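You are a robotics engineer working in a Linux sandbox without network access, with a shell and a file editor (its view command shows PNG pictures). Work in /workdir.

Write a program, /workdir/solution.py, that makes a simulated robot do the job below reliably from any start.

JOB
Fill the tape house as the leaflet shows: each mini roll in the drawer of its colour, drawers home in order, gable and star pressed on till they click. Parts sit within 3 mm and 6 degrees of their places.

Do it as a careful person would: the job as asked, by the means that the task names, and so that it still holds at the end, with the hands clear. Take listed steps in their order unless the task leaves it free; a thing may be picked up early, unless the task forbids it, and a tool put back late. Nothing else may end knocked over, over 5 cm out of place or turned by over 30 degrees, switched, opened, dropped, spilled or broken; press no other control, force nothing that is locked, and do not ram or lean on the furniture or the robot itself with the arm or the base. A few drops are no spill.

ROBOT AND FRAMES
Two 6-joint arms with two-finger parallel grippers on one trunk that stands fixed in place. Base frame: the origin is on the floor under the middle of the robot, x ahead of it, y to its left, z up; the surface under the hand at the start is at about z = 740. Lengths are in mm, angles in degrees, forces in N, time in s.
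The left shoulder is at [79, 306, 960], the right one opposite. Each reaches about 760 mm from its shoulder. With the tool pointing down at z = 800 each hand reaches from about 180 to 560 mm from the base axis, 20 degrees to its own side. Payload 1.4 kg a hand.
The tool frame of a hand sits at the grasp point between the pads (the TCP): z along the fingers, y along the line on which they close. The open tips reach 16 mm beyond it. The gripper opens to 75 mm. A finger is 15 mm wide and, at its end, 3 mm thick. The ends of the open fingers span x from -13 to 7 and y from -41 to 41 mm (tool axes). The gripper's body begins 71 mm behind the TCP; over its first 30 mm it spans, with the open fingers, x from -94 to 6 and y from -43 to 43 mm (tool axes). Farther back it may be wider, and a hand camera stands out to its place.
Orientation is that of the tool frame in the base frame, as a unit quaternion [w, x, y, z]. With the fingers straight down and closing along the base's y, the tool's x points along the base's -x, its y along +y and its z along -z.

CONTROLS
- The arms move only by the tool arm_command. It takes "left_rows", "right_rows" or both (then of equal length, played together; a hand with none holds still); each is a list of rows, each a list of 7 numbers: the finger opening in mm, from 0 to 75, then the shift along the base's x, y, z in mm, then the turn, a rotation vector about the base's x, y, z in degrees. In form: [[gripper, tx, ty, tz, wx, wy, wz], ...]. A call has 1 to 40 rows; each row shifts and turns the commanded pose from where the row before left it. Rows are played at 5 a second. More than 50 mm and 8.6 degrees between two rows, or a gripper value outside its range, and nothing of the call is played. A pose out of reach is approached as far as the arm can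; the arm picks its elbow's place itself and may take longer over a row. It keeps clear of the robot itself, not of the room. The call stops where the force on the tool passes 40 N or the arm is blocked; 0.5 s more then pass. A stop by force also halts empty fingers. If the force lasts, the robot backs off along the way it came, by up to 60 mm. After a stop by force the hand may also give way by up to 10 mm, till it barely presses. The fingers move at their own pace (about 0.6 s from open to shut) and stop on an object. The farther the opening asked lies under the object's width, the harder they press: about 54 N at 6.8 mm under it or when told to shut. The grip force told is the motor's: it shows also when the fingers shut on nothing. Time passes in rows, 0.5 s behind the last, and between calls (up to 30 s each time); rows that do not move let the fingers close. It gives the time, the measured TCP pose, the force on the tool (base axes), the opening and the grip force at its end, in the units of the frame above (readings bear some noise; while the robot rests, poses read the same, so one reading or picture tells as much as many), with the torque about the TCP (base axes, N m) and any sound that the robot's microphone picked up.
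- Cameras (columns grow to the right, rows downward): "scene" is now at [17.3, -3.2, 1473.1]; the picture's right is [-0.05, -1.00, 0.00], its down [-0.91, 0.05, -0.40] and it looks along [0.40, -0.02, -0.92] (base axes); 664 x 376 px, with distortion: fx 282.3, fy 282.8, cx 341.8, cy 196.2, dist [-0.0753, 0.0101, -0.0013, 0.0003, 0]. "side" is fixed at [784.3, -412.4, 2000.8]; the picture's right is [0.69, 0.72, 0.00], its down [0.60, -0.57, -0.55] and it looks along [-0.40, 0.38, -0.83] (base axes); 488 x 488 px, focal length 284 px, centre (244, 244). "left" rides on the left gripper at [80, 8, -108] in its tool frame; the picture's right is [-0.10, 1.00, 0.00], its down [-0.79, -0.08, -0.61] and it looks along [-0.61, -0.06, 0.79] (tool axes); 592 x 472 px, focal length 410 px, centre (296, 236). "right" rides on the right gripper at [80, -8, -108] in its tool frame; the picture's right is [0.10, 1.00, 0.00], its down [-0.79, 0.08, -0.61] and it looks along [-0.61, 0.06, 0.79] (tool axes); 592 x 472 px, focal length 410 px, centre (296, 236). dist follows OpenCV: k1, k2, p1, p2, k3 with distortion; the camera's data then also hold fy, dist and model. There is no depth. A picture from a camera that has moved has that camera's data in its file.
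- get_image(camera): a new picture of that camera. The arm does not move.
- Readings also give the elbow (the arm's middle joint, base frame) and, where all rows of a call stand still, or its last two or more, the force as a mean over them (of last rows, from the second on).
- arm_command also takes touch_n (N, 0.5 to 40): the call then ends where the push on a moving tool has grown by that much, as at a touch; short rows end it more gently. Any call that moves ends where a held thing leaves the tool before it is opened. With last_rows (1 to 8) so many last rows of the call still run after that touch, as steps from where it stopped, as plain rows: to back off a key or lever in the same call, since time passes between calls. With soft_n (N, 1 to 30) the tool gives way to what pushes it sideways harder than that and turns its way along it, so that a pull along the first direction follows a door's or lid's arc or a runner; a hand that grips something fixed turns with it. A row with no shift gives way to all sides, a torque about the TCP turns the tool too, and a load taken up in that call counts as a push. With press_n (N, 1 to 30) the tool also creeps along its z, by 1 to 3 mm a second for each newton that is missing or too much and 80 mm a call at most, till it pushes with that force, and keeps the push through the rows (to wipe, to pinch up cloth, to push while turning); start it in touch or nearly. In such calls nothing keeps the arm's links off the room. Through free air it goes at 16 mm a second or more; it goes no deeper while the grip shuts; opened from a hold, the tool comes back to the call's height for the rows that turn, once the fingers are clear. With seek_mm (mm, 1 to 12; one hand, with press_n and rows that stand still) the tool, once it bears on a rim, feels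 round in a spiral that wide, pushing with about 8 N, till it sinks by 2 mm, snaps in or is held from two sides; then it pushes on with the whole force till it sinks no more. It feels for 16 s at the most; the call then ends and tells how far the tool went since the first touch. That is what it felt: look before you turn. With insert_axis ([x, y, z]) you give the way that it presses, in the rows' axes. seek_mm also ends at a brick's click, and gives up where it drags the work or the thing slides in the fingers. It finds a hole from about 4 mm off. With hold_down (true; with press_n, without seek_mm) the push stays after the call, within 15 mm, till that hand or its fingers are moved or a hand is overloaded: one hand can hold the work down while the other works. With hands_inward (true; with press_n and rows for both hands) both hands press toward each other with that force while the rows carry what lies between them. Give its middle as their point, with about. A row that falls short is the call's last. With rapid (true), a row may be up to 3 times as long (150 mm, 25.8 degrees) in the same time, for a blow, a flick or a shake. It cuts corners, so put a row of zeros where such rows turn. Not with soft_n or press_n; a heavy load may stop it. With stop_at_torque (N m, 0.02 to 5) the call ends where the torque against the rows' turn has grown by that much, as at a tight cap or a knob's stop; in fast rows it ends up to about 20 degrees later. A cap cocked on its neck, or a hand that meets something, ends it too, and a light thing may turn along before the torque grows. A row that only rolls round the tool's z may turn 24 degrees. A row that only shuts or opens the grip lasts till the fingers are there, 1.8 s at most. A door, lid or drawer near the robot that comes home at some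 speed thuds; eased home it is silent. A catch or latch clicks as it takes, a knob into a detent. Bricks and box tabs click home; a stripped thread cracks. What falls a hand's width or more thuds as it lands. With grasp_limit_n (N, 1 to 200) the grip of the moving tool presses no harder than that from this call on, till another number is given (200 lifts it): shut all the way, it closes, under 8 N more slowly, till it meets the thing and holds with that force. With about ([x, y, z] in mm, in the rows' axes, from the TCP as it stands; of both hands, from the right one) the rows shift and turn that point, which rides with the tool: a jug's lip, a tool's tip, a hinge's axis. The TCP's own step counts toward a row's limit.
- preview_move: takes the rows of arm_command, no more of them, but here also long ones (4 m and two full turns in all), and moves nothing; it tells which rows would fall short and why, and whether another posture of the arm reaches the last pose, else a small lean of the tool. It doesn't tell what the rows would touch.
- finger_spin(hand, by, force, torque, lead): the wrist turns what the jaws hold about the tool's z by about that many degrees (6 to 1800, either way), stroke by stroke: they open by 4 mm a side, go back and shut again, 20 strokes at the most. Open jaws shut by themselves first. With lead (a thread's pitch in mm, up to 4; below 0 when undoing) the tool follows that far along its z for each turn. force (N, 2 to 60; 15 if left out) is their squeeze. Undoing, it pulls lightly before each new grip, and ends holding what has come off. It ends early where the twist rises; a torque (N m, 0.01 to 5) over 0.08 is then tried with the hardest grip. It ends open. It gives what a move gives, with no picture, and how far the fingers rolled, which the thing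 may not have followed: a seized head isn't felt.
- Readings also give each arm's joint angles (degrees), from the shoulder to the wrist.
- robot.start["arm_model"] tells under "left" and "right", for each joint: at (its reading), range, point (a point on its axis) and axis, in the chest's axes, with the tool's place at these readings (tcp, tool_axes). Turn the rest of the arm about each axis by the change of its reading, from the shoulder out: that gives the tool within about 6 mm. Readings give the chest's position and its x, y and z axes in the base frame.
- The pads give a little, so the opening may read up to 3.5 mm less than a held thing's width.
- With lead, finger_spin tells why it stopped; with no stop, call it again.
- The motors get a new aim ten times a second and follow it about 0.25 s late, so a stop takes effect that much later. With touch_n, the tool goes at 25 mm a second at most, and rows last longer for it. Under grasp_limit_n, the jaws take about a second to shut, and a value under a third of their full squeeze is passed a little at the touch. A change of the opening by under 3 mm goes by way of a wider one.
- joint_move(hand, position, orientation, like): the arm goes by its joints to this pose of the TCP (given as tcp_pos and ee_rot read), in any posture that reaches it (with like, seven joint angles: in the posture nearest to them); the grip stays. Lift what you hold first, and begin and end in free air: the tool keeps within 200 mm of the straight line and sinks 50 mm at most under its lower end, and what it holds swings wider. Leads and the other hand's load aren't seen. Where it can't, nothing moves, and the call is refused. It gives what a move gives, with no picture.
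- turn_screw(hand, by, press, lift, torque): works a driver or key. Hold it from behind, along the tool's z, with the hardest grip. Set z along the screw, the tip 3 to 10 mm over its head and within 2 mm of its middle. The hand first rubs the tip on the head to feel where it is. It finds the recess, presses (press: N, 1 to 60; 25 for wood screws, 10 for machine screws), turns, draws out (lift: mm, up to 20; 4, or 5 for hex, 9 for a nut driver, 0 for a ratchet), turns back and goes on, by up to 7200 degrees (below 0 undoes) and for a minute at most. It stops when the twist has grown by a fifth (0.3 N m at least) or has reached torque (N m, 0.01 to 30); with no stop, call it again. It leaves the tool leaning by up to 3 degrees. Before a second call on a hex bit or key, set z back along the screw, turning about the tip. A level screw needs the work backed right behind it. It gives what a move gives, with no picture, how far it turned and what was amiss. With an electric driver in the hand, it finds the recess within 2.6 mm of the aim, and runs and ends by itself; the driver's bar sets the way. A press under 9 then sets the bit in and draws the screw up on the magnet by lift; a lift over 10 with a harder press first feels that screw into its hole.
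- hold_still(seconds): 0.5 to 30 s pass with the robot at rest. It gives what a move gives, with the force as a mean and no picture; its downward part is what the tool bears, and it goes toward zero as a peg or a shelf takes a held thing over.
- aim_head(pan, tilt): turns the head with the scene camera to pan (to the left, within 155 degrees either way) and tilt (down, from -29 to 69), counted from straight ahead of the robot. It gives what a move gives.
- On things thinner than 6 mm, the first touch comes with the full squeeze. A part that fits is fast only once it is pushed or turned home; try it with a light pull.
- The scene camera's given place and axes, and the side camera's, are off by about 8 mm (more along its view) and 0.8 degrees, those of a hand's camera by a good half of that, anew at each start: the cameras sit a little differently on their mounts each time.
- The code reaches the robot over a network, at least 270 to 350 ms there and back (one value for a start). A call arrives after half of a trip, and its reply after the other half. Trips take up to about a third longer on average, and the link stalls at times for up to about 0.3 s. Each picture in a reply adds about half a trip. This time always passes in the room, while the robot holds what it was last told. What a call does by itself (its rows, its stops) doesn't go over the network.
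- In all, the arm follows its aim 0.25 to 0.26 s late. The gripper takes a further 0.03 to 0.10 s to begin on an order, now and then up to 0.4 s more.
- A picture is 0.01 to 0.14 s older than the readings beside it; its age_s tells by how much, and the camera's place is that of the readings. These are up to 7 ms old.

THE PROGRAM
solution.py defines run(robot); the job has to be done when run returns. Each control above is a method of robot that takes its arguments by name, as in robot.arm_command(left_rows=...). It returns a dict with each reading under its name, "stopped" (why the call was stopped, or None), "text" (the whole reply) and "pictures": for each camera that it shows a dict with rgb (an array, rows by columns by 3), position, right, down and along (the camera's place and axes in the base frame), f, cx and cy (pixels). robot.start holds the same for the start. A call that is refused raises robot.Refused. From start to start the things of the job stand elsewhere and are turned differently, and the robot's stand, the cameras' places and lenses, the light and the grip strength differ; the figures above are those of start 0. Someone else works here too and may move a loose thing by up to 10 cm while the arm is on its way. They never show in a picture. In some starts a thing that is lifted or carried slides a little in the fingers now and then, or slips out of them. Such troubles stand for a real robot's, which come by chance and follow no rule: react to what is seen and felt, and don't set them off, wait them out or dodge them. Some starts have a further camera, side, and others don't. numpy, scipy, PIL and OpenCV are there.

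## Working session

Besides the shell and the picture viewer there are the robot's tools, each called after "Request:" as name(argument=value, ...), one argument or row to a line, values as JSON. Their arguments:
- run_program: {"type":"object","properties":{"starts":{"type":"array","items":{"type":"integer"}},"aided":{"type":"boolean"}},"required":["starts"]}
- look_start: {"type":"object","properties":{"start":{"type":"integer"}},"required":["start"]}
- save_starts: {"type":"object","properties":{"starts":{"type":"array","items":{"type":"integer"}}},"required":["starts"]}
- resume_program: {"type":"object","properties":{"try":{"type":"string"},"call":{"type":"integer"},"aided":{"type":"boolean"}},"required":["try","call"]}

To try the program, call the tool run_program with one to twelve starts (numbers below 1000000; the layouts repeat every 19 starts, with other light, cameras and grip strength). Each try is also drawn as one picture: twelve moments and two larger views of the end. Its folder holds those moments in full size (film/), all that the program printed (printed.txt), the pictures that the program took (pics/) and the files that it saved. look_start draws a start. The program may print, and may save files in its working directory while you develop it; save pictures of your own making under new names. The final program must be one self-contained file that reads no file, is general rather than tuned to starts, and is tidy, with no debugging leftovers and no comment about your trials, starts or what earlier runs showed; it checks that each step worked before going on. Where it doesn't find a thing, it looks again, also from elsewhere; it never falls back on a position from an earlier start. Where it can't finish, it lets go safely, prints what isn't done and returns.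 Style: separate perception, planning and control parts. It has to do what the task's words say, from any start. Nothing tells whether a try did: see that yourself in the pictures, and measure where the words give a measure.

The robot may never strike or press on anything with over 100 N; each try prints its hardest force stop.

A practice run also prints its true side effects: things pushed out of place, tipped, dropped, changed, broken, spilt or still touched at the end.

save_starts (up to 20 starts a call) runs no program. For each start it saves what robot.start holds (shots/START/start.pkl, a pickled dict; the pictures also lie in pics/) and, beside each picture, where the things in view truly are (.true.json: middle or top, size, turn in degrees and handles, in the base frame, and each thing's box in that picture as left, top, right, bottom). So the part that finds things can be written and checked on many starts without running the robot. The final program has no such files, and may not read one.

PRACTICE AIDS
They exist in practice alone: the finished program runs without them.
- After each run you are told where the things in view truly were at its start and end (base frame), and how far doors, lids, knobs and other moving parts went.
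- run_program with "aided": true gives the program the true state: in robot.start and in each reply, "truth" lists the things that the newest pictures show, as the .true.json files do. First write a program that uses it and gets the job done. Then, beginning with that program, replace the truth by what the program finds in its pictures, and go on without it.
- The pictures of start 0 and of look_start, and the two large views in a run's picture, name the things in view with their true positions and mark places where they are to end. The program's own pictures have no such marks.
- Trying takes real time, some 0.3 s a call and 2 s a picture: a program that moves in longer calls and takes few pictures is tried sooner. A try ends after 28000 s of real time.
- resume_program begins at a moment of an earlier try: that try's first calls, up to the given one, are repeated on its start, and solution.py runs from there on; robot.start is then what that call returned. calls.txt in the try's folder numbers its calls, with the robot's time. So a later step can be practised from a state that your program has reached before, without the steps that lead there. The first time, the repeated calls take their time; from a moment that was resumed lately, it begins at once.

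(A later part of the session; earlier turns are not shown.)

```bash
cd /workdir/dev; cat src/85_job*; cat src/80_survey*
```

```text
# =============================================================================
# The job
# =============================================================================

class Job:
    """The steps of the job. Each starts from the things as they are known, so each can be tried again."""

    def __init__(self, robot):
        self.world = World()
        self.arms = [Arm(robot, name, self.world) for name in ("left", "right")]
        self.kit = {}

    @property
    def house(self):
        return self.kit[HOUSE]

    def find_kit(self):
        self.kit = survey(self.world)
        self.house.first_pose = WORK_PLACE

    def work_zone(self):
        return WORK_ZONE, self.house.pose if astray(self.house.pose) < 30 else WORK_PLACE

    def in_work_zone(self, thing):
        return room_among([self.work_zone()], skin_of([thing], np.eye(4))[None])[0] < 0

    def clear(self, thing, shunned=()):
        carry_out(thing, required(plan_clearing(self.world, thing, [self.work_zone(), *shunned]), f"move the {thing}"))

    def slide(self, thing, move):
        """Slides a thing, or else first lifts what is in its way."""
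        for blocker in move.blockers:
            self.clear(blocker, [swept(self.world, thing, move, 40.0)])
        if not move.blockers:
            slide(thing, move)

    def bring_house(self):
        for _ in range(12):
            if astray(self.house.pose) < 22:
                return
            self.slide(self.house, required(plan_house_slide(self.world, self.house), "bring the house within reach"))
        raise Trouble("the house does not come within reach")

    def clear_work_zone(self, but=None):
        for thing in self.world.things:
            if thing.shape in SMALL and not thing.bearer and thing is not but and self.in_work_zone(thing):
                self.clear(thing)

    def fetch(self, thing):
        """Draws a small part nearer, and moves other things out of its way, till it can be taken."""
        for _ in range(14):
            if graspable(self.world, thing):
                return
            move = plan_fetching(self.world, thing)
            if move:
                self.slide(thing, move)
            else:
                self.make_way(barriers(self.world, thing), f"get at the {thing}")
        raise Trouble(f"the {thing} does not come within reach")

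    def make_way(self, options, purpose):
        """Moves the first of some things that can leave the zone that it bars."""
        for thing, way in options:
            if thing.shape in SMALL:
                return self.clear(thing, [way])
            move = plan_aside(self.world, thing, [way] if thing is self.house else [way, self.work_zone()])
            if move:
                return self.slide(thing, move)
        raise Trouble(f"there is no way to {purpose}")

    def bring_near(self, thing):
        if not handy(self.world, self.house, thing):
            self.fetch(thing)
            self.clear(thing)

    def gather(self):
        """Brings near, as far as it can, those small parts that could not be taken with the house at its work place."""
        parts = [thing for thing in self.world.things if thing.shape in SMALL]
        for thing in sorted(parts, key=lambda thing: remoteness(self.world, thing.pose[None])[0]):
            with contextlib.suppress(Trouble):
                self.persist(self.bring_near, thing)

    def lay_out(self, *parts):
        """Gets the house to its work place, and some small parts to where they can be taken."""
        self.bring_house()
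        for part in parts:
            if not part.bearer and not graspable(self.world, part):
                self.fetch(part)
                self.clear(part)
                self.bring_house()

    def fill(self, roll, drawer):
        world = self.world
        self.clear_work_zone(but=drawer)
        for _ in range(6):
            ready = plan_stowing(world, self.house, drawer)[0] < 60
            move = ready and plan_drop(world, roll, drawer)
            if move and (move.cost < 60 or at_station(self.house, drawer)):
                yaw = yaw_of(inverse(drawer.pose) @ move.goal)
                pick(move.arm, roll, move.grasp)
                return drop_in(move.arm, drawer, yaw)
            if ready and at_station(self.house, drawer):
                self.clear(roll)
            else:
                self.present(drawer)
        raise Trouble(f"the {roll} and its drawer do not come together")

    def centre(self, roll):
        for allowed in (1.6, 1.7, 1.9, 2.1, 2.3):
            if centred(roll, allowed):
                return
            arm, seat, drawn = required(plan_centring(self.world, roll), f"centre the {roll}")
            centre(arm, roll, seat, drawn)

    def present(self, drawer):
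        self.fetch(drawer)
        move = plan_station(self.world, self.house, drawer)
        if move:
            carry_out(drawer, move)
        else:
            self.clear(drawer)

    def take_to_cubby(self, roll, drawer):
        """Brings a filled drawer before its cubby. If its roll shifts on the way, it is set down and centred anew."""
        for allowed in (2.3, 2.6, math.inf):
            self.centre(roll)
            for _ in range(3):
                if plan_stowing(self.world, self.house, drawer)[0] > 60:
                    self.present(drawer)
            arm, origin = required(plan_stowing(self.world, self.house, drawer)[1], f"put the {drawer} in"), drawer.pose
            pick(arm, drawer, STOWING_GRASP)
            entry = Entry(arm, self.house)
            entry.approach()
            if np.linalg.norm(off_aim(roll)) < allowed:
                return entry
            set_down(arm, upright(*origin[:2, 3], TABLE, yaw_of(origin)))

    def stow(self, colour):
        roll, drawer = self.kit[ROLL, colour], self.kit[DRAWER, colour]
        if drawer.bearer is not self.house:
            self.lay_out(roll, drawer)
            if roll.bearer is not drawer:
                self.fill(roll, drawer)
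            self.take_to_cubby(roll, drawer).run()
        push_home(min(self.world.arms, key=lambda arm: gap(arm.pose, drawer.pose)), self.house, drawer)

    def take_from_stand(self, part, bearer):
        """Picks up the gable or the star with a grasp that can also put it on its bearer."""
        world = self.world
        for _ in range(8):
            move = plan_mounting(world, part, bearer)
            if move and move.cost < 110:
                break
            offering = plan_offering(world, part, bearer)
            making_room = offering or plan_making_room(world, self.house, part, bearer)
            if making_room is None:
                break
            self.slide(part.bearer if offering else self.house, making_room)
        move = required(move, f"take the {part}")
        pick(move.arm, part, move.grasp, PEG + 12.0)

    def mount(self, part_shape, bearer_shape):
        part, bearer = self.kit[part_shape], self.kit[bearer_shape]
        if part.bearer is bearer:
            return
        if part.bearer is None:
            raise Trouble(f"the {part} has fallen")
        if part.bearer not in self.arms:
            self.take_from_stand(part, bearer)
        if mounting_cost(self.world, part, bearer) > 40:
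            move = plan_making_room(self.world, self.house, part, bearer)
            if move:
                self.slide(self.house, move)
        Fitting(part.bearer, bearer, mounting_seats(part)[mounting_strains(part, bearer).argmin()]).run()

    def put_back(self, shape):
        world, stand, purpose = self.world, self.kit[shape], f"put the {NOUNS[shape]} back"
        for allowed in (1.0, 1.0, 1.25, 1.25, 1.25, 1.5, 1.5, 1.5):
            if out_of_place(stand.pose, stand.home) < allowed:
                return
            move = plan_return(world, stand)
            if move:
                self.slide(stand, move)
            elif out_of_place(stand.pose, stand.home) > 1.5:
                move = required(plan_return(world, stand, [self.house]), purpose)
                self.make_way([(self.house, swept(world, stand, move, 180.0))], purpose)
        raise Trouble(f"the {stand} does not go back to its place")

    def inspect(self):
        """Looks at the finished house from either side, and pushes home any drawer that has crept out."""
        drawers = [self.kit[DRAWER, colour] for colour in COLOURS]
        parts = [*drawers, self.kit[GABLE], self.kit[STAR]]
        for part in parts:
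            part.loosen(part.play)
        for arm in self.arms:
            arm.other.park()
            view = plan_witness(self.world, arm, self.house.pose @ shift(z=95.0), arm.other, [arm.other.pose])
            arm.travel(required(view, "see the house"), grip=MAX_OPENING)
            watch(arm, self.house)
            parts = [part for part in parts if not part.sighting]
        for drawer in drawers:
            if drawer in parts or sticking_out(drawer) > 2.2:
                self.stow(drawer.name)
        for part in parts:
            if part not in drawers:
                part.missed = LOST
                find(self.world, part)

    def withdraw(self):
        for arm in self.arms:
            arm.park()

    def recover(self):
        """Empties the hands of all but gable and star, and finds what is missed, so that any step can begin."""
        for arm in self.arms:
            if arm.load and arm.load.shape in (HOUSE, HOLDER, BLOCK):
                release(arm, arm.grasp.opening)
                rise(arm, arm.grasp.lift)
            if arm.load:
                check_load(arm)
            if arm.load and arm.load.shape in SMALL:
                set_down(arm, required(plan_setting_down(self.world, arm), f"set the {arm.load} down"))
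        for thing in self.kit.values():
            if thing.missed >= LOST and not thing.bearer and thing.shape in FINDERS and thing.shape is not LEAFLET:
                for roll in self.world.borne_by(thing) * (thing.shape is DRAWER):
                    leave_in(thing, roll)
                find(self.world, thing)
        for roll in self.world.of(ROLL):
            if roll.missed >= LOST and roll.root.shape is DRAWER:
                find(self.world, roll)

    def persist(self, step, *arguments):
        for left in range(TRIES, -1, -1):
            try:
                self.recover()
                return step(*arguments)
            except Trouble:
                if not left:
                    raise

    def give_up(self):
        """Sets down what the hands hold, and takes them out of the way."""
        for arm in self.arms:
            with contextlib.suppress(Trouble):
                if arm.load:
                    set_down(arm, required(plan_setting_down(self.world, arm), f"set the {arm.load} down"))
            with contextlib.suppress(Trouble):
                if arm.load:
                    lay_down(arm)
                arm.park()

    def run(self):
        steps = {"finding the kit": [self.find_kit], "gathering the far parts": [self.gather],
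                 **{f"the {colour} roll and drawer": [self.stow, colour] for colour in COLOURS},
                 "the gable": [self.mount, GABLE, HOUSE], "putting the gable's rest back": [self.put_back, HOLDER],
                 "the star": [self.mount, STAR, GABLE], "putting the star's block back": [self.put_back, BLOCK],
                 "the last check": [self.inspect], "taking the hands away": [self.withdraw]}
        for name, (step, *arguments) in list(steps.items()):
            try:
                self.persist(step, *arguments)
                del steps[name]
            except Exception as error:
                print(f"Could not finish {name}, as {error}.")
                if step != self.put_back:
                    self.give_up()
                    break
        print(f"Not done: {'; '.join(steps)}." if steps else "The tape house is filled, and gable and star have clicked.")


TRIES = 8


def run(robot):
    Job(robot).run()
# =============================================================================
# The job: finding the kit
# =============================================================================

LARGE = ((LEAFLET, LEAFLET), (FULL_HOLDER, HOLDER), (FULL_BLOCK, BLOCK), (HOUSE, HOUSE))


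def missing_shapes(world):
    """The shapes of which not all things have been found for certain."""
    small = [shape for shape in SMALL
             if sum(thing.seen > 1 for colour, thing in world.coloured(shape).items() if colour) < len(COLOURS)]
    return small + [shape for shape, part in LARGE
                    if not any(thing.seen > (shape is not LEAFLET) for thing in world.of(part))]


def first_looks(world, arm):
    """Calibrates an arm's camera, and looks for the table's rim and the leaflet from well above all things."""
    world.calibrate(arm, arm.picture())
    arm.set_grip(0.0)
    picture = arm.picture()
    world.calibrate(arm, picture)
    world.observe(arm, picture, missing_shapes(world))
    side = arm.chain.side
    above = upright(*arm.chain.shoulder[:2], 990.0, -12.0 * side) @ shift(290.0)
    for yaw in (30.0, 50.0):
        if side not in world.rims:
            arm.travel(above @ pointing(side * yaw, 5.0), alone=False)
            arm.look(*missing_shapes(world))
    arm.travel(shift(60.0, -70.0 * side) @ above @ pointing(-8.0 * side, 28.0), alone=False)
    arm.look(*missing_shapes(world))


def spots_near(place, radius):
    return np.linalg.norm(TABLE_SPOTS[:, :2] - place[:2, 3], axis=1) < radius


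def look_around(world, weights, wanted, count):
    """Takes the picture that shows most of the weighted table spots.

    As the count of a search's pictures grows, small parts may be fainter, and what was seen long ago is seen anew.
    """
    weights = weights * (world.inside_rims(TABLE_SPOTS) > 15)
    arm, tool, shown = best_view(world, weights, highest_only=not world.of(LEAFLET))
    world.unseen = (world.unseen * (1 - 0.4 * shown)) ** (0.9 if count > 8 else 1)
    with contextlib.suppress(NoWay):
        arm.travel(tool, alone=gap(arm.other.pose, tool) < 330)
        arm.look(*wanted, leniency=np.clip(0.012 * (count - 6), 0.0, 0.1))


def survey(world):
    """Looks over the table until the whole kit is known, and names its parts."""
    for arm in world.arms:
        first_looks(world, arm)
    for count in range(48):
        if not missing_shapes(world):
            break
        unsure = sum(spots_near(thing.pose, 40) for thing in world.things if thing.seen < 2)
        weights = world.unseen / world.unseen.max()
        look_around(world, weights * (1 + 4 * unsure) + 40 * unsure * (count % 3 == 2), missing_shapes(world), count)
    else:
        raise Trouble("not all parts of the kit can be found")
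    kit = {(shape, colour): thing for shape in SMALL for colour, thing in world.coloured(shape).items() if colour}
    for shape in (HOUSE, HOLDER, BLOCK, LEAFLET):
        kit[shape] = max(world.of(shape), key=lambda thing: thing.seen)
    kit.update({part.shape: part for stand in (HOLDER, BLOCK) for part in world.borne_by(kit[stand])})
    for key, thing in kit.items():
        thing.name = thing.colour or NOUNS[key]
    for thing in list(world.things):
        if not thing.name and not thing.bearer:
            world.remove(thing)
    return kit


def find(world, thing):
    """Looks for a thing that has gone missing, from where it was last seen outward."""
    world.unseen[:] = 1.0
    for count in range(14):
        if not thing.missed:
            return
        near = sum(spots_near(thing.pose, radius) for radius in (45, 110, 110 + 25 * count ** 1.5))
        look_around(world, world.unseen * near ** 2, [world.sought_as(thing)], count)
    if thing.missed:
        raise Trouble(f"the {thing} cannot be found")
```

```bash
cd /workdir/dev; cat src/75_skills*
```

```text
# =============================================================================
# Control: taking, carrying and sliding things, guided by the hand's camera
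# =============================================================================

def misfit(a, b, lever=40.0):
    """How far apart two poses are, with their turn counted at a lever's length."""
    step = to_step(inverse(a) @ b)
    return np.linalg.norm(np.r_[step[:3], lever * np.radians(step[3:])])


def watch(arm, *things, witness=None):
    """Takes a picture in which the things have to show, and a second one if they do not. A witness looks too."""
    for _ in range(2):
        unseen = things
        for viewer in filter(None, (arm, witness)):
            viewer.look()
            unseen = [thing for thing in unseen if not arm.world.shows(thing)]
        if not unseen:
            return
        for thing in unseen:
            thing.loosen(thing.play)
    lost = unseen[0] if unseen[0].shape is ROLL or isinstance(unseen[0].root, Arm) else unseen[0].root
    lost.missed += LOST
    lost.lapses += not isinstance(lost.bearer, Thing)
    raise Trouble(f"the {unseen[0]} does not show where it should")


def settle(arm, goal, things, tolerance, tries=3, lever=15.0, witness=None):
    """Looks and corrects till the tool is at a goal, which is a function of the estimate."""
    planned = goal()
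    for left in range(tries, -1, -1):
        watch(arm, *things, witness=witness)
        if misfit(planned, goal()) > 25:
            raise Trouble(f"the {things[0]} has moved")
        spot = arm.load.place if arm.load else shift(z=10.0)
        miss = misfit(arm.pose @ spot, goal() @ spot, lever)
        if miss < tolerance * (1 + (tries - left) / 9) or not left:
            return miss
        if miss > 6.0:
            arm.straight(goal(), speed=30.0)
        else:
            arm.nudge(goal(), spot[:3, 3], lever)


def reach(arm, thing, grasp):
    """Brings the hand down to a grasp."""
    def tool(height=0.0):
        return shift(z=height) @ thing.pose @ grasp.landing

    arm.travel(tool(grasp.lift), grip=grasp.opening)
    try:
        settle(arm, lambda: tool(grasp.lift), [thing], 5.0 if grasp.width > 10 else 1.5)
    except Trouble:
        arm.mishaps.append(tool())
        raise
    thing.root.first_pose = thing.root.home
    arm.straight(tool(), speed=45.0)
    try:
        if grasp.width and thing.shape is not HOUSE and not Space(arm.world, arm, [thing]).blind(arm.pose[None])[0]:
            settle(arm, tool, [thing], 2.0, tries=1)
    except Trouble:
        rise(arm, grasp.lift)
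        raise


def clasp(arm, thing, grasp):
    """Shuts the fingers on a thing, which lines it up between the pads."""
    along_pads = to_step(inverse(arm.pose) @ thing.pose @ grasp.landing) * (1, 0, 1, 0, 1, 0)
    if grasp.pull:
        drawn = thing.pose @ shift(-grasp.pull) @ inverse(thing.pose) @ arm.pose
        arm.set_grip(45.0, grasp_limit_n=25.0)
        arm.move(arm.solve(between(arm.pose, drawn, 7)[1:]), np.linspace(41.0, 17.0, 7), touching=True)
    arm.set_grip(0.0, grasp_limit_n=25.0 if thing.shape in SMALL else 50.0)
    if not max(0.7, grasp.width - 5.0) < arm.opening < grasp.width + 2.5:
        arm.set_grip(grasp.opening)
        arm.mishaps.append(arm.pose)
        thing.root.missed = LOST
        raise Trouble(f"the fingers did not close on the {thing} as they should")
    closing = np.abs(grasp.seat[:3, 1])
    play = np.r_[3.0 - 2.6 * closing, 0.7 + 3.0 * closing]
    thing.put(arm, from_step(along_pads) @ inverse(grasp.seat), play / 3, play)
    arm.load, arm.grasp = thing, grasp


def release(arm, opening):
    """Opens the fingers, and returns the pose in which they leave their load."""
    place = arm.load.pose
    arm.set_grip(min(MAX_OPENING, opening))
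    arm.load.put_on_table(place, sliding(2.0, 2.0))
    arm.load = None
    return place


def check_load(arm):
    """Shuts the fingers once more, and notes if their load has slipped out."""
    arm.set_grip(0.0)
    if arm.opening < arm.grasp.width - 6.0:
        arm.load.put_on_table(arm.load.pose, sliding(30.0, 30.0))
        arm.load.missed, arm.load = LOST, None


def rise(arm, height, speed=60.0):
    arm.straight(shift(z=height) @ arm.pose, speed=speed)


def pick(arm, thing, grasp, height=12.0):
    """Takes a thing and lifts it. If it slides in the fingers and stays behind, it is let go again."""
    reach(arm, thing, grasp)
    stand, seat = thing.bearer, thing.place
    clasp(arm, thing, grasp)
    low, level = arm.pose, thing.pose[2, 3]
    with contextlib.suppress(Trouble):
        rise(arm, height, speed=40.0)
    if arm.opening > grasp.width - 6.0:
        if not Space(arm.world, arm).blind(arm.pose[None])[0]:
            watch(arm, thing)
        lifted = thing.pose[2, 3] - level
        if (arm.pose - low)[2, 3] - lifted < 0.65 * height:
            return rise(arm, height - lifted) if stand and lifted < PEG + 5.0 else None
        arm.straight(shift(z=-lifted) @ arm.pose, speed=20.0, touching=True)
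    release(arm, grasp.opening)
    if stand:
        thing.put(stand, seat, floating(0.5, 1.0), floating(0.5, 1.0))
    rise(arm, grasp.lift)
    raise Trouble(f"the {thing} slips in the fingers")


def askew(arm):
    """Whether the load has moved far in the fingers, or cannot be made out there."""
    return arm.load.missed > 1 or misfit(arm.load.place, inverse(arm.grasp.seat)) > 11.0


def set_down(arm, goal):
    """Carries the load to a pose on the table, and lets it go there. The table rights a load that hangs askew."""
    thing, grasp = arm.load, arm.grasp
    arm.travel(shift(z=38.0) @ goal @ grasp.seat if askew(arm) else shift(z=13.0) @ goal @ inverse(thing.place))
    arm.look()
    if askew(arm):
        thing.put(arm, inverse(grasp.seat), thing.play, thing.play)
    arm.straight(shift(z=-0.5) @ goal @ inverse(thing.place), speed=30.0, touching=True)
    release(arm, grasp.opening)
    rise(arm, grasp.lift)
    watch(arm, thing)


def lay_down(arm):
    """Lowers the load straight down to the table, and lets it go."""
    height = skin_of([arm.load], np.eye(4))[:, 2].min() - TABLE
    with contextlib.suppress(Trouble):
        arm.straight(shift(z=-height) @ arm.pose, speed=20.0, touching=True)
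    release(arm, arm.grasp.opening)
    rise(arm, arm.grasp.lift)


def carry_out(thing, move):
    pick(move.arm, thing, move.grasp)
    set_down(move.arm, move.goal)


def slide(thing, move):
    """Slides a thing over the table, in a grip or before the shut fingers."""
    arm, grasp = move.arm, move.grasp
    reach(arm, thing, grasp)
    _, tools = course(thing, move)
    if grasp.width:
        clasp(arm, thing, grasp)
        try:
            arm.follow(shift(z=3.0 * (thing.shape in SMALL)) @ tools, speed=70.0, touching=True)
        finally:
            release(arm, grasp.opening)
        thing.loosen(sliding(4.0, 8.0) * (thing.shape in SMALL))
    else:
        thing.put_on_table(move.goal, sliding(20.0, 15.0))
        thing.missed = LOST
        climb = 3.0 * (thing.shape is ROLL) * np.linspace(0, 1, len(tools)) ** 0.5  # Bearing down would upend a roll.
        arm.follow(shift(z=climb) @ tools, speed=40.0, touching=True)
    rise(arm, grasp.lift)
    if grasp.width:
        watch(arm, thing)
    else:
        arm.look()
        find(arm.world, thing)


# =============================================================================
# Control: rolls into drawers, drawers into cubbies
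# =============================================================================

def leave_in(drawer, roll):
    """Notes that a roll has been left at its aim in a drawer, where it has yet to be seen."""
    roll.put(drawer, ROLL_AIM @ ROLL_SEAT, IN_DRAWER, IN_DRAWER)
    roll.missed = LOST
    drawer.loosen(sliding(0.5, 0.5))


def drop_in(arm, drawer, yaw):
    """Lets the held roll go at a drawer's rim, turned by a yaw in the drawer's frame. Lower, it could tip the drawer."""
    roll = arm.load

    def tool(height):
        return shift(z=height) @ drawer.pose @ OVER_RIM @ turn("z", yaw) @ inverse(roll.place)

    arm.travel(tool(12.0))
    watch(arm, drawer, roll)
    arm.straight(tool(0.0), speed=25.0)
    if settle(arm, lambda: tool(0.0), [drawer, roll], 1.15, tries=9, lever=8.0) > 3.0:
        raise Trouble(f"the {roll} does not come over its drawer")
    release(arm, 50.0)
    leave_in(drawer, roll)
    rise(arm, 10.0)
    with contextlib.suppress(Trouble):  # A roll that does not show may lean on the rim. Centring lays it flat.
        watch(arm, drawer, roll)


def centre(arm, roll, seat, drawn):
    """Draws a roll to its aim with a fingertip in its core."""
    drawer = roll.bearer

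    def tool(height):
        return shift(z=height) @ drawer.pose @ seat

    arm.travel(tool(18.0), grip=0.0)
    settle(arm, lambda: tool(18.0), [drawer], 3.5, lever=0.0)
    arm.straight(tool(0.0), speed=25.0)
    settle(arm, lambda: tool(0.0), [drawer], 1.5, tries=2, lever=0.0)
    leave_in(drawer, roll)
    arm.nudge(drawer.pose @ drawn, np.array([0.0, 0.0, 14.0]), 5.0)
    arm.straight(tool(24.0), speed=40.0)
    watch(arm, drawer, roll)


class Entry:
    """Leads a held drawer into its cubby: one corner first, then along the wall and the floor that it meets.

    The house slides at a light touch, so the drawer is not pushed on before it is seen to be in line. The wall is the
    one on the arm's own side; bearing on the other one would cant the soft wrist.
    """

    def __init__(self, arm, house):
        self.arm, self.house, self.side = arm, house, arm.chain.side
        self.drawer, self.cubby = arm.load, CUBBIES[arm.load.name]

    def tool(self, stage):
        if askew(self.arm):
            raise Trouble(f"the {self.drawer} has moved in the fingers")
        return self.house.pose @ entering(self.cubby, self.side, *stage) @ inverse(self.drawer.place)

    def corner(self):
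        """The leading corner's depth in the cubby, and the room at the cubby's mouth from the wall and the floor."""
        place = inverse(self.house.pose @ self.cubby) @ self.drawer.pose
        corner = carry(place, (24, 24 * self.side, 0))
        depth = corner[0] + 24.3
        _, y, z = corner - depth * place[:3, 0]
        return depth, (24.75 - self.side * y, z - 0.3)

    def feel(self, *stages):
        self.arm.straight(*map(self.tool, stages), speed=20.0, touching=stages[-1] != NOSED_IN)
        self.house.loosen(sliding(1.0, 0.5))
        watch(self.arm, self.house, self.drawer)
        return self.corner()

    def lodge(self):
        """Puts the corner in, and moves it to the wall before the floor, whose friction would hold it back."""
        depth, rooms = self.feel(NOSED_IN)
        for wall in (-2.0, -3.5, -5.0):
            if depth < 1.0 or min(rooms) < -1.8 or max(rooms) < 1.2:
                break
            depth, rooms = self.feel((NOSED_IN[0], 1.0, wall, 3.0), (NOSED_IN[0], 1.0, wall, wall / 2))
        return depth > 1.0 and min(rooms) > -1.8 and max(rooms) < 1.6

    def back_out(self):
        self.arm.straight(shift(-max(0.0, 12.0 + self.corner()[0])) @ self.arm.pose, speed=25.0, touching=True)

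    def approach(self):
        self.arm.travel(self.tool(BEFORE_CUBBY))
        settle(self.arm, lambda: self.tool(BEFORE_CUBBY), [self.house, self.drawer], 5.0)

    def lead_in(self):
        arm, things = self.arm, [self.house, self.drawer]
        for _ in range(4):
            arm.straight(self.tool(POISED), speed=25.0)
            settle(arm, lambda: self.tool(POISED), things, 1.6)
            if self.lodge() and all(self.feel(*stages)[0] > stages[-1][0] - 6.0 for stages in glides(self.cubby)):
                return
            self.back_out()
            watch(arm, *things)
        raise Trouble(f"the {self.drawer} catches on the house")

    def run(self):
        try:
            self.lead_in()
        except Trouble:
            self.back_out()
            raise
        seat = self.cubby @ shift(self.corner()[0] - 48.3, 0.0, 0.5)
        release(self.arm, 60.0)
        self.drawer.put(self.house, seat, IN_CUBBY, IN_CUBBY)


IN_CUBBY = np.array([2.5, 0.5, 0.25, 0.2, 0.3, 1.0])
IN_DRAWER = np.array([2.3, 2.3, 0.3, 0.3, 0.3, 0.0])


def sticking_out(drawer):
    return -(inverse(CUBBIES[drawer.name]) @ drawer.place)[0, 3]


def push_home(arm, house, drawer):
    """Pushes a drawer's front, to either side of its knob, till it is seen to be flush with the house."""
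    cubby = CUBBIES[drawer.name]

    def tool(out):
        return house.pose @ cubby @ shift(-out) @ PUSHING_SEAT

    for past in (4.0, 6.0, 8.0):
        if misfit(arm.pose, tool(sticking_out(drawer))) > 40:
            arm.travel(tool(sticking_out(drawer) + 26.0), grip=PUSHING_OPENING)
        else:
            arm.straight(tool(sticking_out(drawer) + 16.0), speed=50.0)
            arm.set_grip(PUSHING_OPENING)
        watch(arm, house)
        arm.straight(tool(sticking_out(drawer) + 4.0), tool(-past), speed=25.0, touching=True)
        drawer.put(house, cubby @ shift(z=0.5), IN_CUBBY, IN_CUBBY)
        house.loosen(sliding(1.5, 0.7))
        arm.straight(tool(14.0), speed=40.0, touching=True)
        arm.straight(tool(20.0), house.pose @ cubby @ CHECKING_SEATS[arm.chain.side], speed=120.0, grip=70.0)
        watch(arm, house, drawer)
        if sticking_out(drawer) < 1.8:
            return
    raise Trouble(f"the {drawer} does not go home")


# =============================================================================
# Control: pressing on the gable and the star
# =============================================================================

class Fitting:
    """Sinks a held part's pegs into their holes while the other hand's camera looks on, and presses till it clicks."""

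    def __init__(self, arm, bearer, seat):
        self.arm, self.part, self.bearer, self.seat = arm, arm.load, bearer, seat
        self.witness = None
        self.things = [bearer, self.part]
        self.lever = 60.0 if self.part.shape is GABLE else 10.0

    def tool(self, height):
        return self.bearer.pose @ shift(z=height) @ self.seat @ inverse(self.part.place)

    def offset(self):
        return (inverse(self.bearer.pose @ self.seat) @ self.part.pose)[:3, 3]

    def look(self):
        self.bearer.root.loosen(sliding(1.0, 0.5))
        self.part.loosen(self.part.play / 4)
        watch(self.arm, *self.things, witness=self.witness)

    def approach(self):
        arm, other = self.arm, self.arm.other
        arm.travel(self.tool(PEG + 18.0))
        target = pose(carry(self.bearer.pose @ self.seat, (0, 0, 10)))
        view = plan_witness(arm.world, other, target, arm, [self.tool(-10.0), arm.pose])
        if view is not None:
            with contextlib.suppress(NoWay):
                other.travel(view, grip=MAX_OPENING, alone=False)
                self.witness = other
        settle(arm, lambda: self.tool(PEG + 18.0), self.things, 5.0, witness=self.witness)
        arm.straight(self.tool(PEG + 3.0), speed=25.0)
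        if settle(arm, lambda: self.tool(PEG + 3.0), self.things, 2.0, lever=self.lever, witness=self.witness) > 5:
            raise Trouble(f"the {self.part} does not come over its place")

    def wipe(self, count):
        """Slides the part over where its holes seem to be, and each time a little to another side of that."""
        over, aside = self.tool(self.offset()[2]), carry(turn("z", 137.5 * count), (min(0.2 * count, 1.2), 0, 0))
        toward = (over @ self.part.place - self.part.pose)[:3, 3] + aside
        beyond = self.part.pose[:3, 3] + toward * (1 + 1.5 / np.linalg.norm(toward))
        self.arm.wipe(pose(beyond - (over @ self.part.place)[:3, 3]) @ over, self.part.pose[:3, 3], 2.0)

    def sink(self):
        forces = [5.0, 10.0, 15.0, 20.0, 28.0]
        self.arm.straight(self.tool(PEG - 5.0), speed=15.0, touching=True)
        for count in range(16):
            if self.arm.clicked:
                return
            self.look()
            sunk = self.offset()[2] < PEG - 2.5
            if sunk and forces and np.linalg.norm(self.offset()[:2]) < 4.5:
                self.arm.press(self.tool(0.0), self.part.pose[:3, 3], forces.pop(0))
            elif not sunk and count < 11:
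                self.wipe(count)
            else:
                break
        raise Trouble(f"the {self.part} does not click home")

    def run(self):
        arm = self.arm
        self.approach()
        arm.clicked = False
        try:
            self.sink()
        except Trouble:
            if not arm.clicked:
                rise(arm, PEG + 14.0 - self.offset()[2], speed=20.0)
                raise
        release(arm, arm.grasp.opening)
        self.part.put(self.bearer, self.seat, floating(0.5, 0.5), floating(1.0, 1.0))
        rise(arm, arm.grasp.lift)
```

```bash
cd /workdir/dev; grep -n "" ../runs/028_start122/notes.txt | awk -F: '{print}' | grep -E "^[0-9]+:\s*(33[0-9]|34[0-9]|35[0-9])\b" | cut -c1-260 | head -30; head -5 ../runs/028_start122/notes.txt | cut -c1-200; cat u4.py | head -20
```

```text
[34 60] gather
[34 60] bring_near yellow drawer
[34 60] bring_near pink drawer
[34 60] bring_near pink roll
[34 60] bring_near purple drawer
from replay import *
run=sys.argv[1];a,b=map(int,sys.argv[2:4]);E=entries(run)
for n in range(a,b):
    r=E[n][2];T=r.get('truth')
    print(n,E[n][0][:5],r.get('heard',''),r.get('left_tcp_pos',''),r.get('left_gripper_width',''),r.get('left_grip_force',''),r.get('left_ft_force',''),[(t['name'],t['centre'],t['yaw'],t['tilt']) for t in (T or []) if sys.argv[4] in t['name']] if T else '')
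```

```bash
cd /workdir/dev; grep -E "^\[(3[2-6][0-9]) " ../runs/028_start122/notes.txt | cut -c1-260 | head -30; python3 - <<'E'
from replay import *
E=entries('../runs/028_start122')
for n in (344,345,346,347,348):
    r=E[n][2]; print(n,E[n][0],r.get('stopped'),r.get('left_tcp_pos'),r.get('left_ft_force'))
    T=r.get('truth')
    if T: print([(t['name'],t['centre']) for t in T if abs(t['centre'][0]-640)<140 and abs(t['centre'][1]-80)<160])
print(E[346][1])
E
```

```text
[320 573] push_home right house white drawer
[321 577]    str err [0.7 0.8 1.1 0.1 0.6 0.1] w59.7 
[323 580]    see house 0.62/0.74 m0
[324 583]    str err [-6.2  0.4 -2.2 -0.6 -0.   0.4] w25.2 
[325 585]    str err [-1.5 -0.2 -2.7 -0.5 -0.3 -0.1] w25.4 
[326 588]    str err [-1.7  0.  -2.9 -0.1 -0.4 -0.2] w70.0 
[327 588]    see house 0.68/0.73 m0 white drawer 0.70/0.35 m0 [ 0.2  0.2 -0.  -0.  -0.  -0.1]
[327 588] stow green
[327 588] carry_out green drawer Move(right c104 w60 tilt40 tw0@-5 -> [358.  21.] yaw-2 [])
[327 588] pick right green drawer Grasp(w60 tilt40)
[329 596]    see green drawer 0.71/1.00 m0
[330 599]    str err [ 2.7 -0.7  2.9 -0.3 -0.2 -0.1] w75.0 
[331 599]    see green drawer 0.60/1.00 m0
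[332 601]    nudge [ 3.3 -1.6  2.5] -> [-0.8 -1.2 -3.2] J [1, 2, 3, 4, 5, 6]
[333 601]    see green drawer 0.63/1.00 m0
[333 601] clasp right green drawer Grasp(w60 tilt40)
[335 605]    str err [-0.8  0.  -3.   0.7 -0.1 -0.1] w59.5 
[336 605]    see green drawer 0.64/0.96 m0 [-0.1  0.2  0.4  0.4  0.9 -0.5]
[336 605] set_down right
[339 617]    str err [-1.2 -1.6  0.4 -0.6  0.5  0.2] w59.0 
[339 617] release right
[341 620]    str err [ 1.6  1.   2.6  0.3 -0.4  0.4] w75.2 
[342 620]    see green drawer 0.61/1.00 m0
[342 620] pick left green roll Grasp(w35 tilt30)
[345 630]    see green roll 0.61/1.00 m0
[346 634] !! the left arm stopped: stopped in row 11 (left hand): the force on the tool passed its limit at 40 N (the readings are from after the stop); the commanded pose is now the measured one
[346 634] stow green
[346 634] carry_out green roll Move(left c78 w35 tilt40 tw0@4 -> [475. 225.] yaw0 [])
[346 634] pick left green roll Grasp(w35 tilt40)
[350 639]    see green roll 0.65/0.84 m0
344 arm_command None [637.4, 81.8, 794.1] [0.7, -0.1, -0.1]
[('mini roll', [647.0, 78.0, 747.0]), ('mini roll', [552.0, 228.0, 747.0])]
345 get_image None None None
[('mini roll', [647.0, 78.0, 747.0]), ('mini roll', [552.0, 228.0, 747.0])]
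346 arm_command stopped in row 11 (left hand): the force on the tool passed its limit at 40 N (the readings are from after the stop); the commanded pose is now the measured one [627.9, 83.9, 769.3] [-4.4, 1.1, -2.8]
[('mini roll', [647.0, 78.0, 747.0]), ('mini roll', [552.0, 228.0, 747.0])]
347 arm_command None [661.1, 76.7, 820.2] [8.6, -3.4, -1.4]
[('mini roll', [647.0, 78.0, 747.0]), ('mini roll', [552.0, 228.0, 747.0])]
348 get_image None None None
[('mini roll', [647.0, 78.0, 747.0]), ('mini roll', [552.0, 228.0, 747.0])]
{'left_rows': [[55.0, -1.8371612211780075, 0.6107260001528942, -1.0714287428814941, 0.14189714915046175, 0.426849257686213, -2.513079442693642e-15], [55.0, 1.6193535453319328, 1.5774590573126517, -0.29938641757769346, 0.5575634054078159, -0.22101442817782938, 0.36044967368832914], [55.0, 0.7773610672174982, -0.2584175029298592, -0.016859296473967333, -0.010072952039019634, -0.030301046400904565, 3.319370618802995e-16], [55.0, -0.18711668884020582, -2.016149718844872, -0.005763020548101849, -0.34783771778700073, 0.3153481488514505, 0.6882977150688555], [55.0, 0.6848364559042466, -0.2294551609210913, -0.01731126649963244, -0.009222855306650176, -0.027526718144706502, 2.859409932076338e-15], [55.0, 0.6856162521554552, -0.07704396263990532, -0.03188425781422666, 0.03294058060144928, -0.03738511658978833, 0.02607350151908292], [55.0, 0.5883985996181309, -0.19714355770210545, -0.01533391853467947, -0.007960323531837213, -0.023758540594652384, 3.844039694203683e-15], [55.0, 0.46526880857402375, -0.384114338849912, -0.030618231504718096, 0.02881809546369393, -0.033424603633569014, -0.008839969796683375], [55.0, 0.4664100530695805, -0.18343389487409922, -0.007853599282384494, -0.020442668115597105, -0.0047284215157248595, 0.029474901354120453], [55.0, 0.48413704951178715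, -0.054359905199731884, -0.02632547040832378, 0.02282943860977221, -0.02782865703495435, 0.018509877905669006], [55.0, 0.40353227366176725, -0.13545334441698742, -0.01567174303181673, -0.006106862348100679, -0.01819309858221638, 2.535820784206293e-15], [55.0, -0.948817376215402, 0.12691783724656602, -2.5610399219110604, 0.1752250274687274, 0.3235364753377826, 0.0016594777009814694], [55.0, 0.231345488910506, 0.11948753128213241, -0.699495087991636, 0.03755842601228087, -0.017398354145384844, 0.0828860246856075], [55.0, 0.0, 0.0, 0.0, 0.0, 0.0, 0.0], [55.0, 0.0, 0.0, 0.0, 0.0, 0.0, 0.0], [55.0, 0.0, 0.0, 0.0, 0.0, 0.0, 0.0]]}
```

```bash
cd /workdir/dev; cat src/70_control*
```

```text
# =============================================================================
# Control: moving a soft arm with friction in its joints
# =============================================================================

class Trouble(Exception):
    """A step did not go as planned."""


class NoWay(Trouble):
    """No clear way was found; nothing has moved."""


def required(plan, what):
    if plan is None:
        raise Trouble(f"there is no way to {what}")
    return plan


class Arm(ArmModel):
    """Moves one arm. Each joint is aimed ahead of its path by what its friction holds it back."""

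    DRAG = np.array([0.26, 0.21, 0.42, 0.41, 0.34, 0.39]) + ArmModel.BACKLASH
    DRAG_BY_LOAD = np.array([0.0, 0.07, 0.0, 0.0, 0.0, 0.0])
    SAG = np.array([0.0, 0.0, 0.14, 0.06, 0.0, 0.0])
    SCATTER = np.array([0.09, 0.2, 0.3, 0.24, 0.14, 0.13])
    STIFFNESS = np.radians([80.0, 80.0, 80.0, 15.0, 10.0, 10.0])  # N m for each degree

    def __init__(self, robot, name, world):
        super().__init__(name, np.round(robot.start["chest position"]), world.estimate)
        self.robot, self.world = robot, world
        self.clicked = False
        self.take(robot.start)
        self.aim = self.joints
        self.tool_from_camera = inverse(camera_of(robot.start["pictures"][name])) @ self.chain.tool(self.joints)
        self.aim_error = Estimate()
        self.aim_error.add(np.zeros(6), floating(0.7, 0.1))
        self.grip = MAX_OPENING
        self.load = self.grasp = None
        self.mishaps = []  # Tool poses at which something has failed.
        world.arms.append(self)

    def take(self, reply):
        joints = np.delete(reply[f"{self.name}_joint angles"], 2)
        self.read(self.chain.sharpen(joints, reply[f"{self.name}_tcp_pos"]), reply[f"{self.name}_gripper_width"])
        self.clicked |= "snap" in reply.get("heard", "")

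    def play(self, aims, grip=None, **options):
        """Plays joint aims, one to a row, with one opening or one for each, and returns the reply."""
        grips = np.broadcast_to(self.grip if grip is None else grip, len(aims)).tolist()
        self.grip = grips[-1]
        targets = self.chain.tool(np.vstack([self.aim, aims]))
        rows = []
        for before, after, opening in zip(targets, targets[1:], grips):
            step = np.r_[after[:3, 3] - before[:3, 3], turn_vector(after[:3, :3] @ before[:3, :3].T)]
            parts = math.ceil(max(np.linalg.norm(step[:3]) / 49.5, np.linalg.norm(step[3:]) / 8.5, 1))
            rows += [[float(opening), *(step / parts).tolist()]] * parts
        for first in range(0, len(rows), 40):
            try:
                reply = self.robot.arm_command(**{f"{self.name}_rows": rows[first:first + 40]}, **options)
            except self.robot.Refused as refusal:
                raise Trouble(f"a move of the {self.name} arm was refused: {refusal}") from refusal
            for arm in self.world.arms:
                arm.take(reply)
            if reply["stopped"] or "out of reach" in reply["text"]:
                self.aim = self.joints
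                self.aim_error.loosen(np.arange(6), floating(5.0, 0.8))
                self.mishaps.append(self.frames(aims[-1])[-1])
                raise Trouble(f"the {self.name} arm stopped: {reply['stopped'] or 'out of reach'}")
        self.aim = aims[-1]
        return reply

    def paced(self, tools, speed):
        """The joint angles along a path of tool poses, one for each row, eased in and out."""
        joints = self.solve(tools)
        if slack(joints + (0, 0, 6, 0, 0, 0)).min() < -6.0:
            raise NoWay("a pose is out of reach")
        joints = unstretched(joints)
        ways = np.linalg.norm(np.diff(tools[:, :3, 3], axis=0), axis=1)
        turns = np.linalg.norm(turn_vector(tools[1:, :3, :3] @ tools[:-1, :3, :3].swapaxes(1, 2)), axis=1)
        swings = np.abs(np.diff(joints, axis=0)).max(axis=1)
        slowing = (speed / (35.0 + 7.0 * (joints[1:, 2] - 21.0))).clip(1)  # A stretched arm sways.
        progress = np.r_[0.0, np.cumsum(slowing * np.maximum(ways, 5.5 * np.maximum(turns, swings)) + 1e-6)]
        ease = 2 + (speed > 100)
        rows = np.arange(math.ceil(5 * progress[-1] / speed) + ease - 1)
        steps = np.minimum(np.minimum(rows + 1, len(rows) - rows), ease)
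        marks = np.cumsum(np.r_[steps, np.zeros(3 * (joints[-1, 2] < 40))]) / steps.sum() * progress[-1]
        return np.stack([np.interp(marks, progress, column) for column in joints.T], axis=1)

    @property
    def angles(self):
        """The joints' readings without their backlash."""
        return self.joints - self.BACKLASH * self.heading

    def led(self, path):
        """The aims that draw the joints along a path. A joint with no way to go keeps its aim."""
        aims, last = [self.aim], self.angles
        for joints, load in zip(path, self.chain.loads(path)):
            moving = np.abs(joints - last) > 0.03
            lead = (self.DRAG + self.DRAG_BY_LOAD * np.abs(load)) * np.sign(joints - last) - self.SAG
            aims.append(np.where(moving, joints + lead, aims[-1]))
            last = np.where(moving, joints, last)
        return np.array(aims[1:])

    def nudge(self, goal, spot, lever):
        """A small correction by as few joints as will do, as each one that moves comes to rest a little off.

        What counts is the place of a spot in the tool's frame, and the turn at a lever's length.
        """
        centred = step_map(pose(-carry(self.pose, spot)))
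        weights = np.repeat([1.0, np.radians(lever)], 3)
        rates = weights[:, None] * (centred @ self.chain.twists(self.frames(self.joints)))
        miss = weights * (centred @ step_map(self.pose) @ to_step(inverse(self.pose) @ goal))
        options = []
        for chosen in itertools.product((0, 1), repeat=6):
            step = np.linalg.lstsq(rates * chosen, miss, rcond=0.02)[0]
            scatter = (rates * chosen * self.SCATTER) ** 2
            options.append((((rates @ step - miss) ** 2).sum() + scatter.sum() + 0.02 * step @ step, step))
        step = min(options[1:], key=lambda option: option[0])[1]
        self.move(unstretched(self.angles + np.outer((0.5, 1.0, 1.0), step)))

    def follow(self, tools, speed=200.0, grip=None, **options):
        return self.move(self.paced(tools, speed), grip, **options)

    def move(self, path, grip=None, touching=False, **options):
        before = self.aim
        reply = self.play(self.led(path), grip, **options)
        if touching:
            self.aim_error.loosen(np.arange(6), floating(1.5, 0.5))
        else:
            self.check_aim(path[-1], self.aim != before)
        return reply

    def check_aim(self, goal, moved):
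        """Rows are relative, so the robot's aim is known only from where free moves come to rest."""
        frames = self.chain.frames(self.aim)
        rates = np.linalg.solve(self.chain.twists(frames), step_map(pose(frames[-1][:3, 3])))
        rates[:, 3:] = rates[:, 3:] @ frames[-1][:3, :3]
        self.aim_error.absorb(rates[moved], (self.angles - goal)[moved], np.diag((1.5 * self.SCATTER[moved]) ** 2))
        self.aim = self.aim + rates @ self.aim_error.mean
        self.aim_error.loosen(np.arange(6), floating(0.12, 0.04))
        self.aim_error.mean[:] = 0.0

    def levers(self, spot):
        """The torque (N m) on each joint for a newton along each axis at a spot."""
        return np.degrees(step_map(pose(-spot)) @ self.chain.twists(self.frames(self.joints)))[:3] / 1000

    def press(self, tool, spot, force):
        """Bears down on a spot with the tool at a pose, and lets up. Each joint is aimed past it by what it gives."""
        levers = -self.levers(spot)[2]
        lead = force * levers / self.STIFFNESS + self.DRAG * np.tanh(levers / 0.03)
        self.aim_error.loosen(np.arange(6), floating(1.5, 0.5))
        return self.play(self.solve(tool) + np.outer((0.1, 0.25, 0.45, 0.65, 0.85, 1, 1, 1, 0.6, 0.2, 0.05), lead))

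    def wipe(self, tool, spot, force):
        """Slides to a pose, bearing down lightly on a spot."""
        levers, way = self.levers(spot), self.solve(tool) - self.angles
        heading = (levers @ way)[:2] / np.linalg.norm((levers @ way)[:2])
        down, along = -force * levers[2] / self.STIFFNESS, 0.5 * force * heading @ levers[:2] / self.STIFFNESS
        self.aim_error.loosen(np.arange(6), floating(0.5, 0.2))
        return self.play(self.angles - self.SAG + down + np.outer(np.arange(8) / 7, way)
                         + np.outer((0, 0.5, 1, 1, 1, 1, 1, 1), along + self.DRAG * np.tanh(way / 0.08)))

    def straight(self, *goals, speed=80.0, **options):
        corners = [self.pose, *goals]
        return self.follow(np.concatenate([between(a, b, 6) for a, b in zip(corners, goals)]), speed, **options)

    @property
    def other(self):
        return next(arm for arm in self.world.arms if arm is not self)

    def travel(self, goal, grip=None, speed=200.0, alone=True, may_back_out=True):
        """Moves clear of all things. Where there is little room, the fingers open only at the goal."""
        if alone:
            self.other.park()
        space, widest = Space(self.world, self, with_other_hand=True), max(grip or 0.0, self.opening)
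        for opening, room in ((widest, 12.0), (self.opening, 12.0), (self.opening, 4.0)):
            tools = route(space, self.pose, goal, opening, room)
            if tools is not None:
                self.follow(tools, speed, grip if opening == widest else None)
                return None if opening == widest else self.set_grip(grip)
        tools = way_out(space, self.opening) if may_back_out else None
        if tools is not None:
            self.follow(tools, 40.0, touching=True)
            return self.travel(goal, grip, speed, alone, may_back_out=False)
        self.mishaps.append(goal)
        raise NoWay(f"the {self.name} arm finds no clear way")

    def set_grip(self, grip, **options):
        try:
            self.play([self.aim], grip, **options)
        except Trouble:  # The aim was out of reach, and has been reset.
            self.play([self.aim], grip, **options)

    def picture(self):
        """Takes a picture with the hand's camera, once the arm has come to rest."""
        for _ in range(5):
            before = self.pose
            reply = self.robot.get_image(camera=self.name)
            data = reply["pictures"][self.name]
            self.clicked |= "snap" in reply.get("heard", "")
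            self.read(self.chain.solve(camera_of(data) @ self.tool_from_camera), self.opening)
            if np.linalg.norm((self.pose - before)[:3, 3]) < 3.5:
                break
            self.take(self.robot.hold_still(seconds=1.5))
        return Picture(data)

    def look(self, *wanted, leniency=0.0):
        return self.world.observe(self, self.picture(), wanted, leniency)

    def park(self):
        rest = upright(*self.chain.shoulder[:2], 1010.0, 12.0 * self.chain.side) @ shift(190.0) @ FINGERS_DOWN
        if np.abs(self.solve(rest) - self.joints).max() > 8:
            try:
                self.travel(rest, alone=False)
            except Trouble:
                self.shy_away()
                self.travel(rest, alone=False)

    def shy_away(self):
        """Backs away from the other arm, by the first short way that is clear and that the robot allows."""
        for x, y, z in ((-25, 25, 0), (-35, 0, 0), (0, 35, 0), (-20, 20, -20), (0, 0, 30)):
            tools = between(self.pose, shift(x, y * self.chain.side, z) @ self.pose, 4)[1:]
            if Space(self.world, self).room(tools, self.opening).min() > 5.0:
                with contextlib.suppress(Trouble):
                    return self.play(self.solve(tools))
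```

```bash
sleep 200; cat /tmp/mock.txt | cut -c1-200 | tail -50
```

```text
L0/0 cpu48 carry13 slide5 stow10 !!0  []
L1/0 cpu34 carry12 slide4 stow10 !!0  []
L2/0 cpu38 carry12 slide6 stow10 !!0  []
L3/0 cpu35 carry12 slide5 stow10 !!0  []
L4/0 cpu35 carry11 slide6 stow10 !!0  []
L5/0 cpu36 carry15 slide5 stow10 !!0  []
L6/0 cpu45 carry11 slide8 stow10 !!1  ['!! the left arm finds no clear way']
L7/0 cpu33 carry7 slide4 stow10 !!0  []
L8/0 cpu53 carry15 slide307 stow10 !!1  ['!! the right arm finds no clear way']
L9/0 cpu54 carry13 slide107 stow10 !!0  []
```

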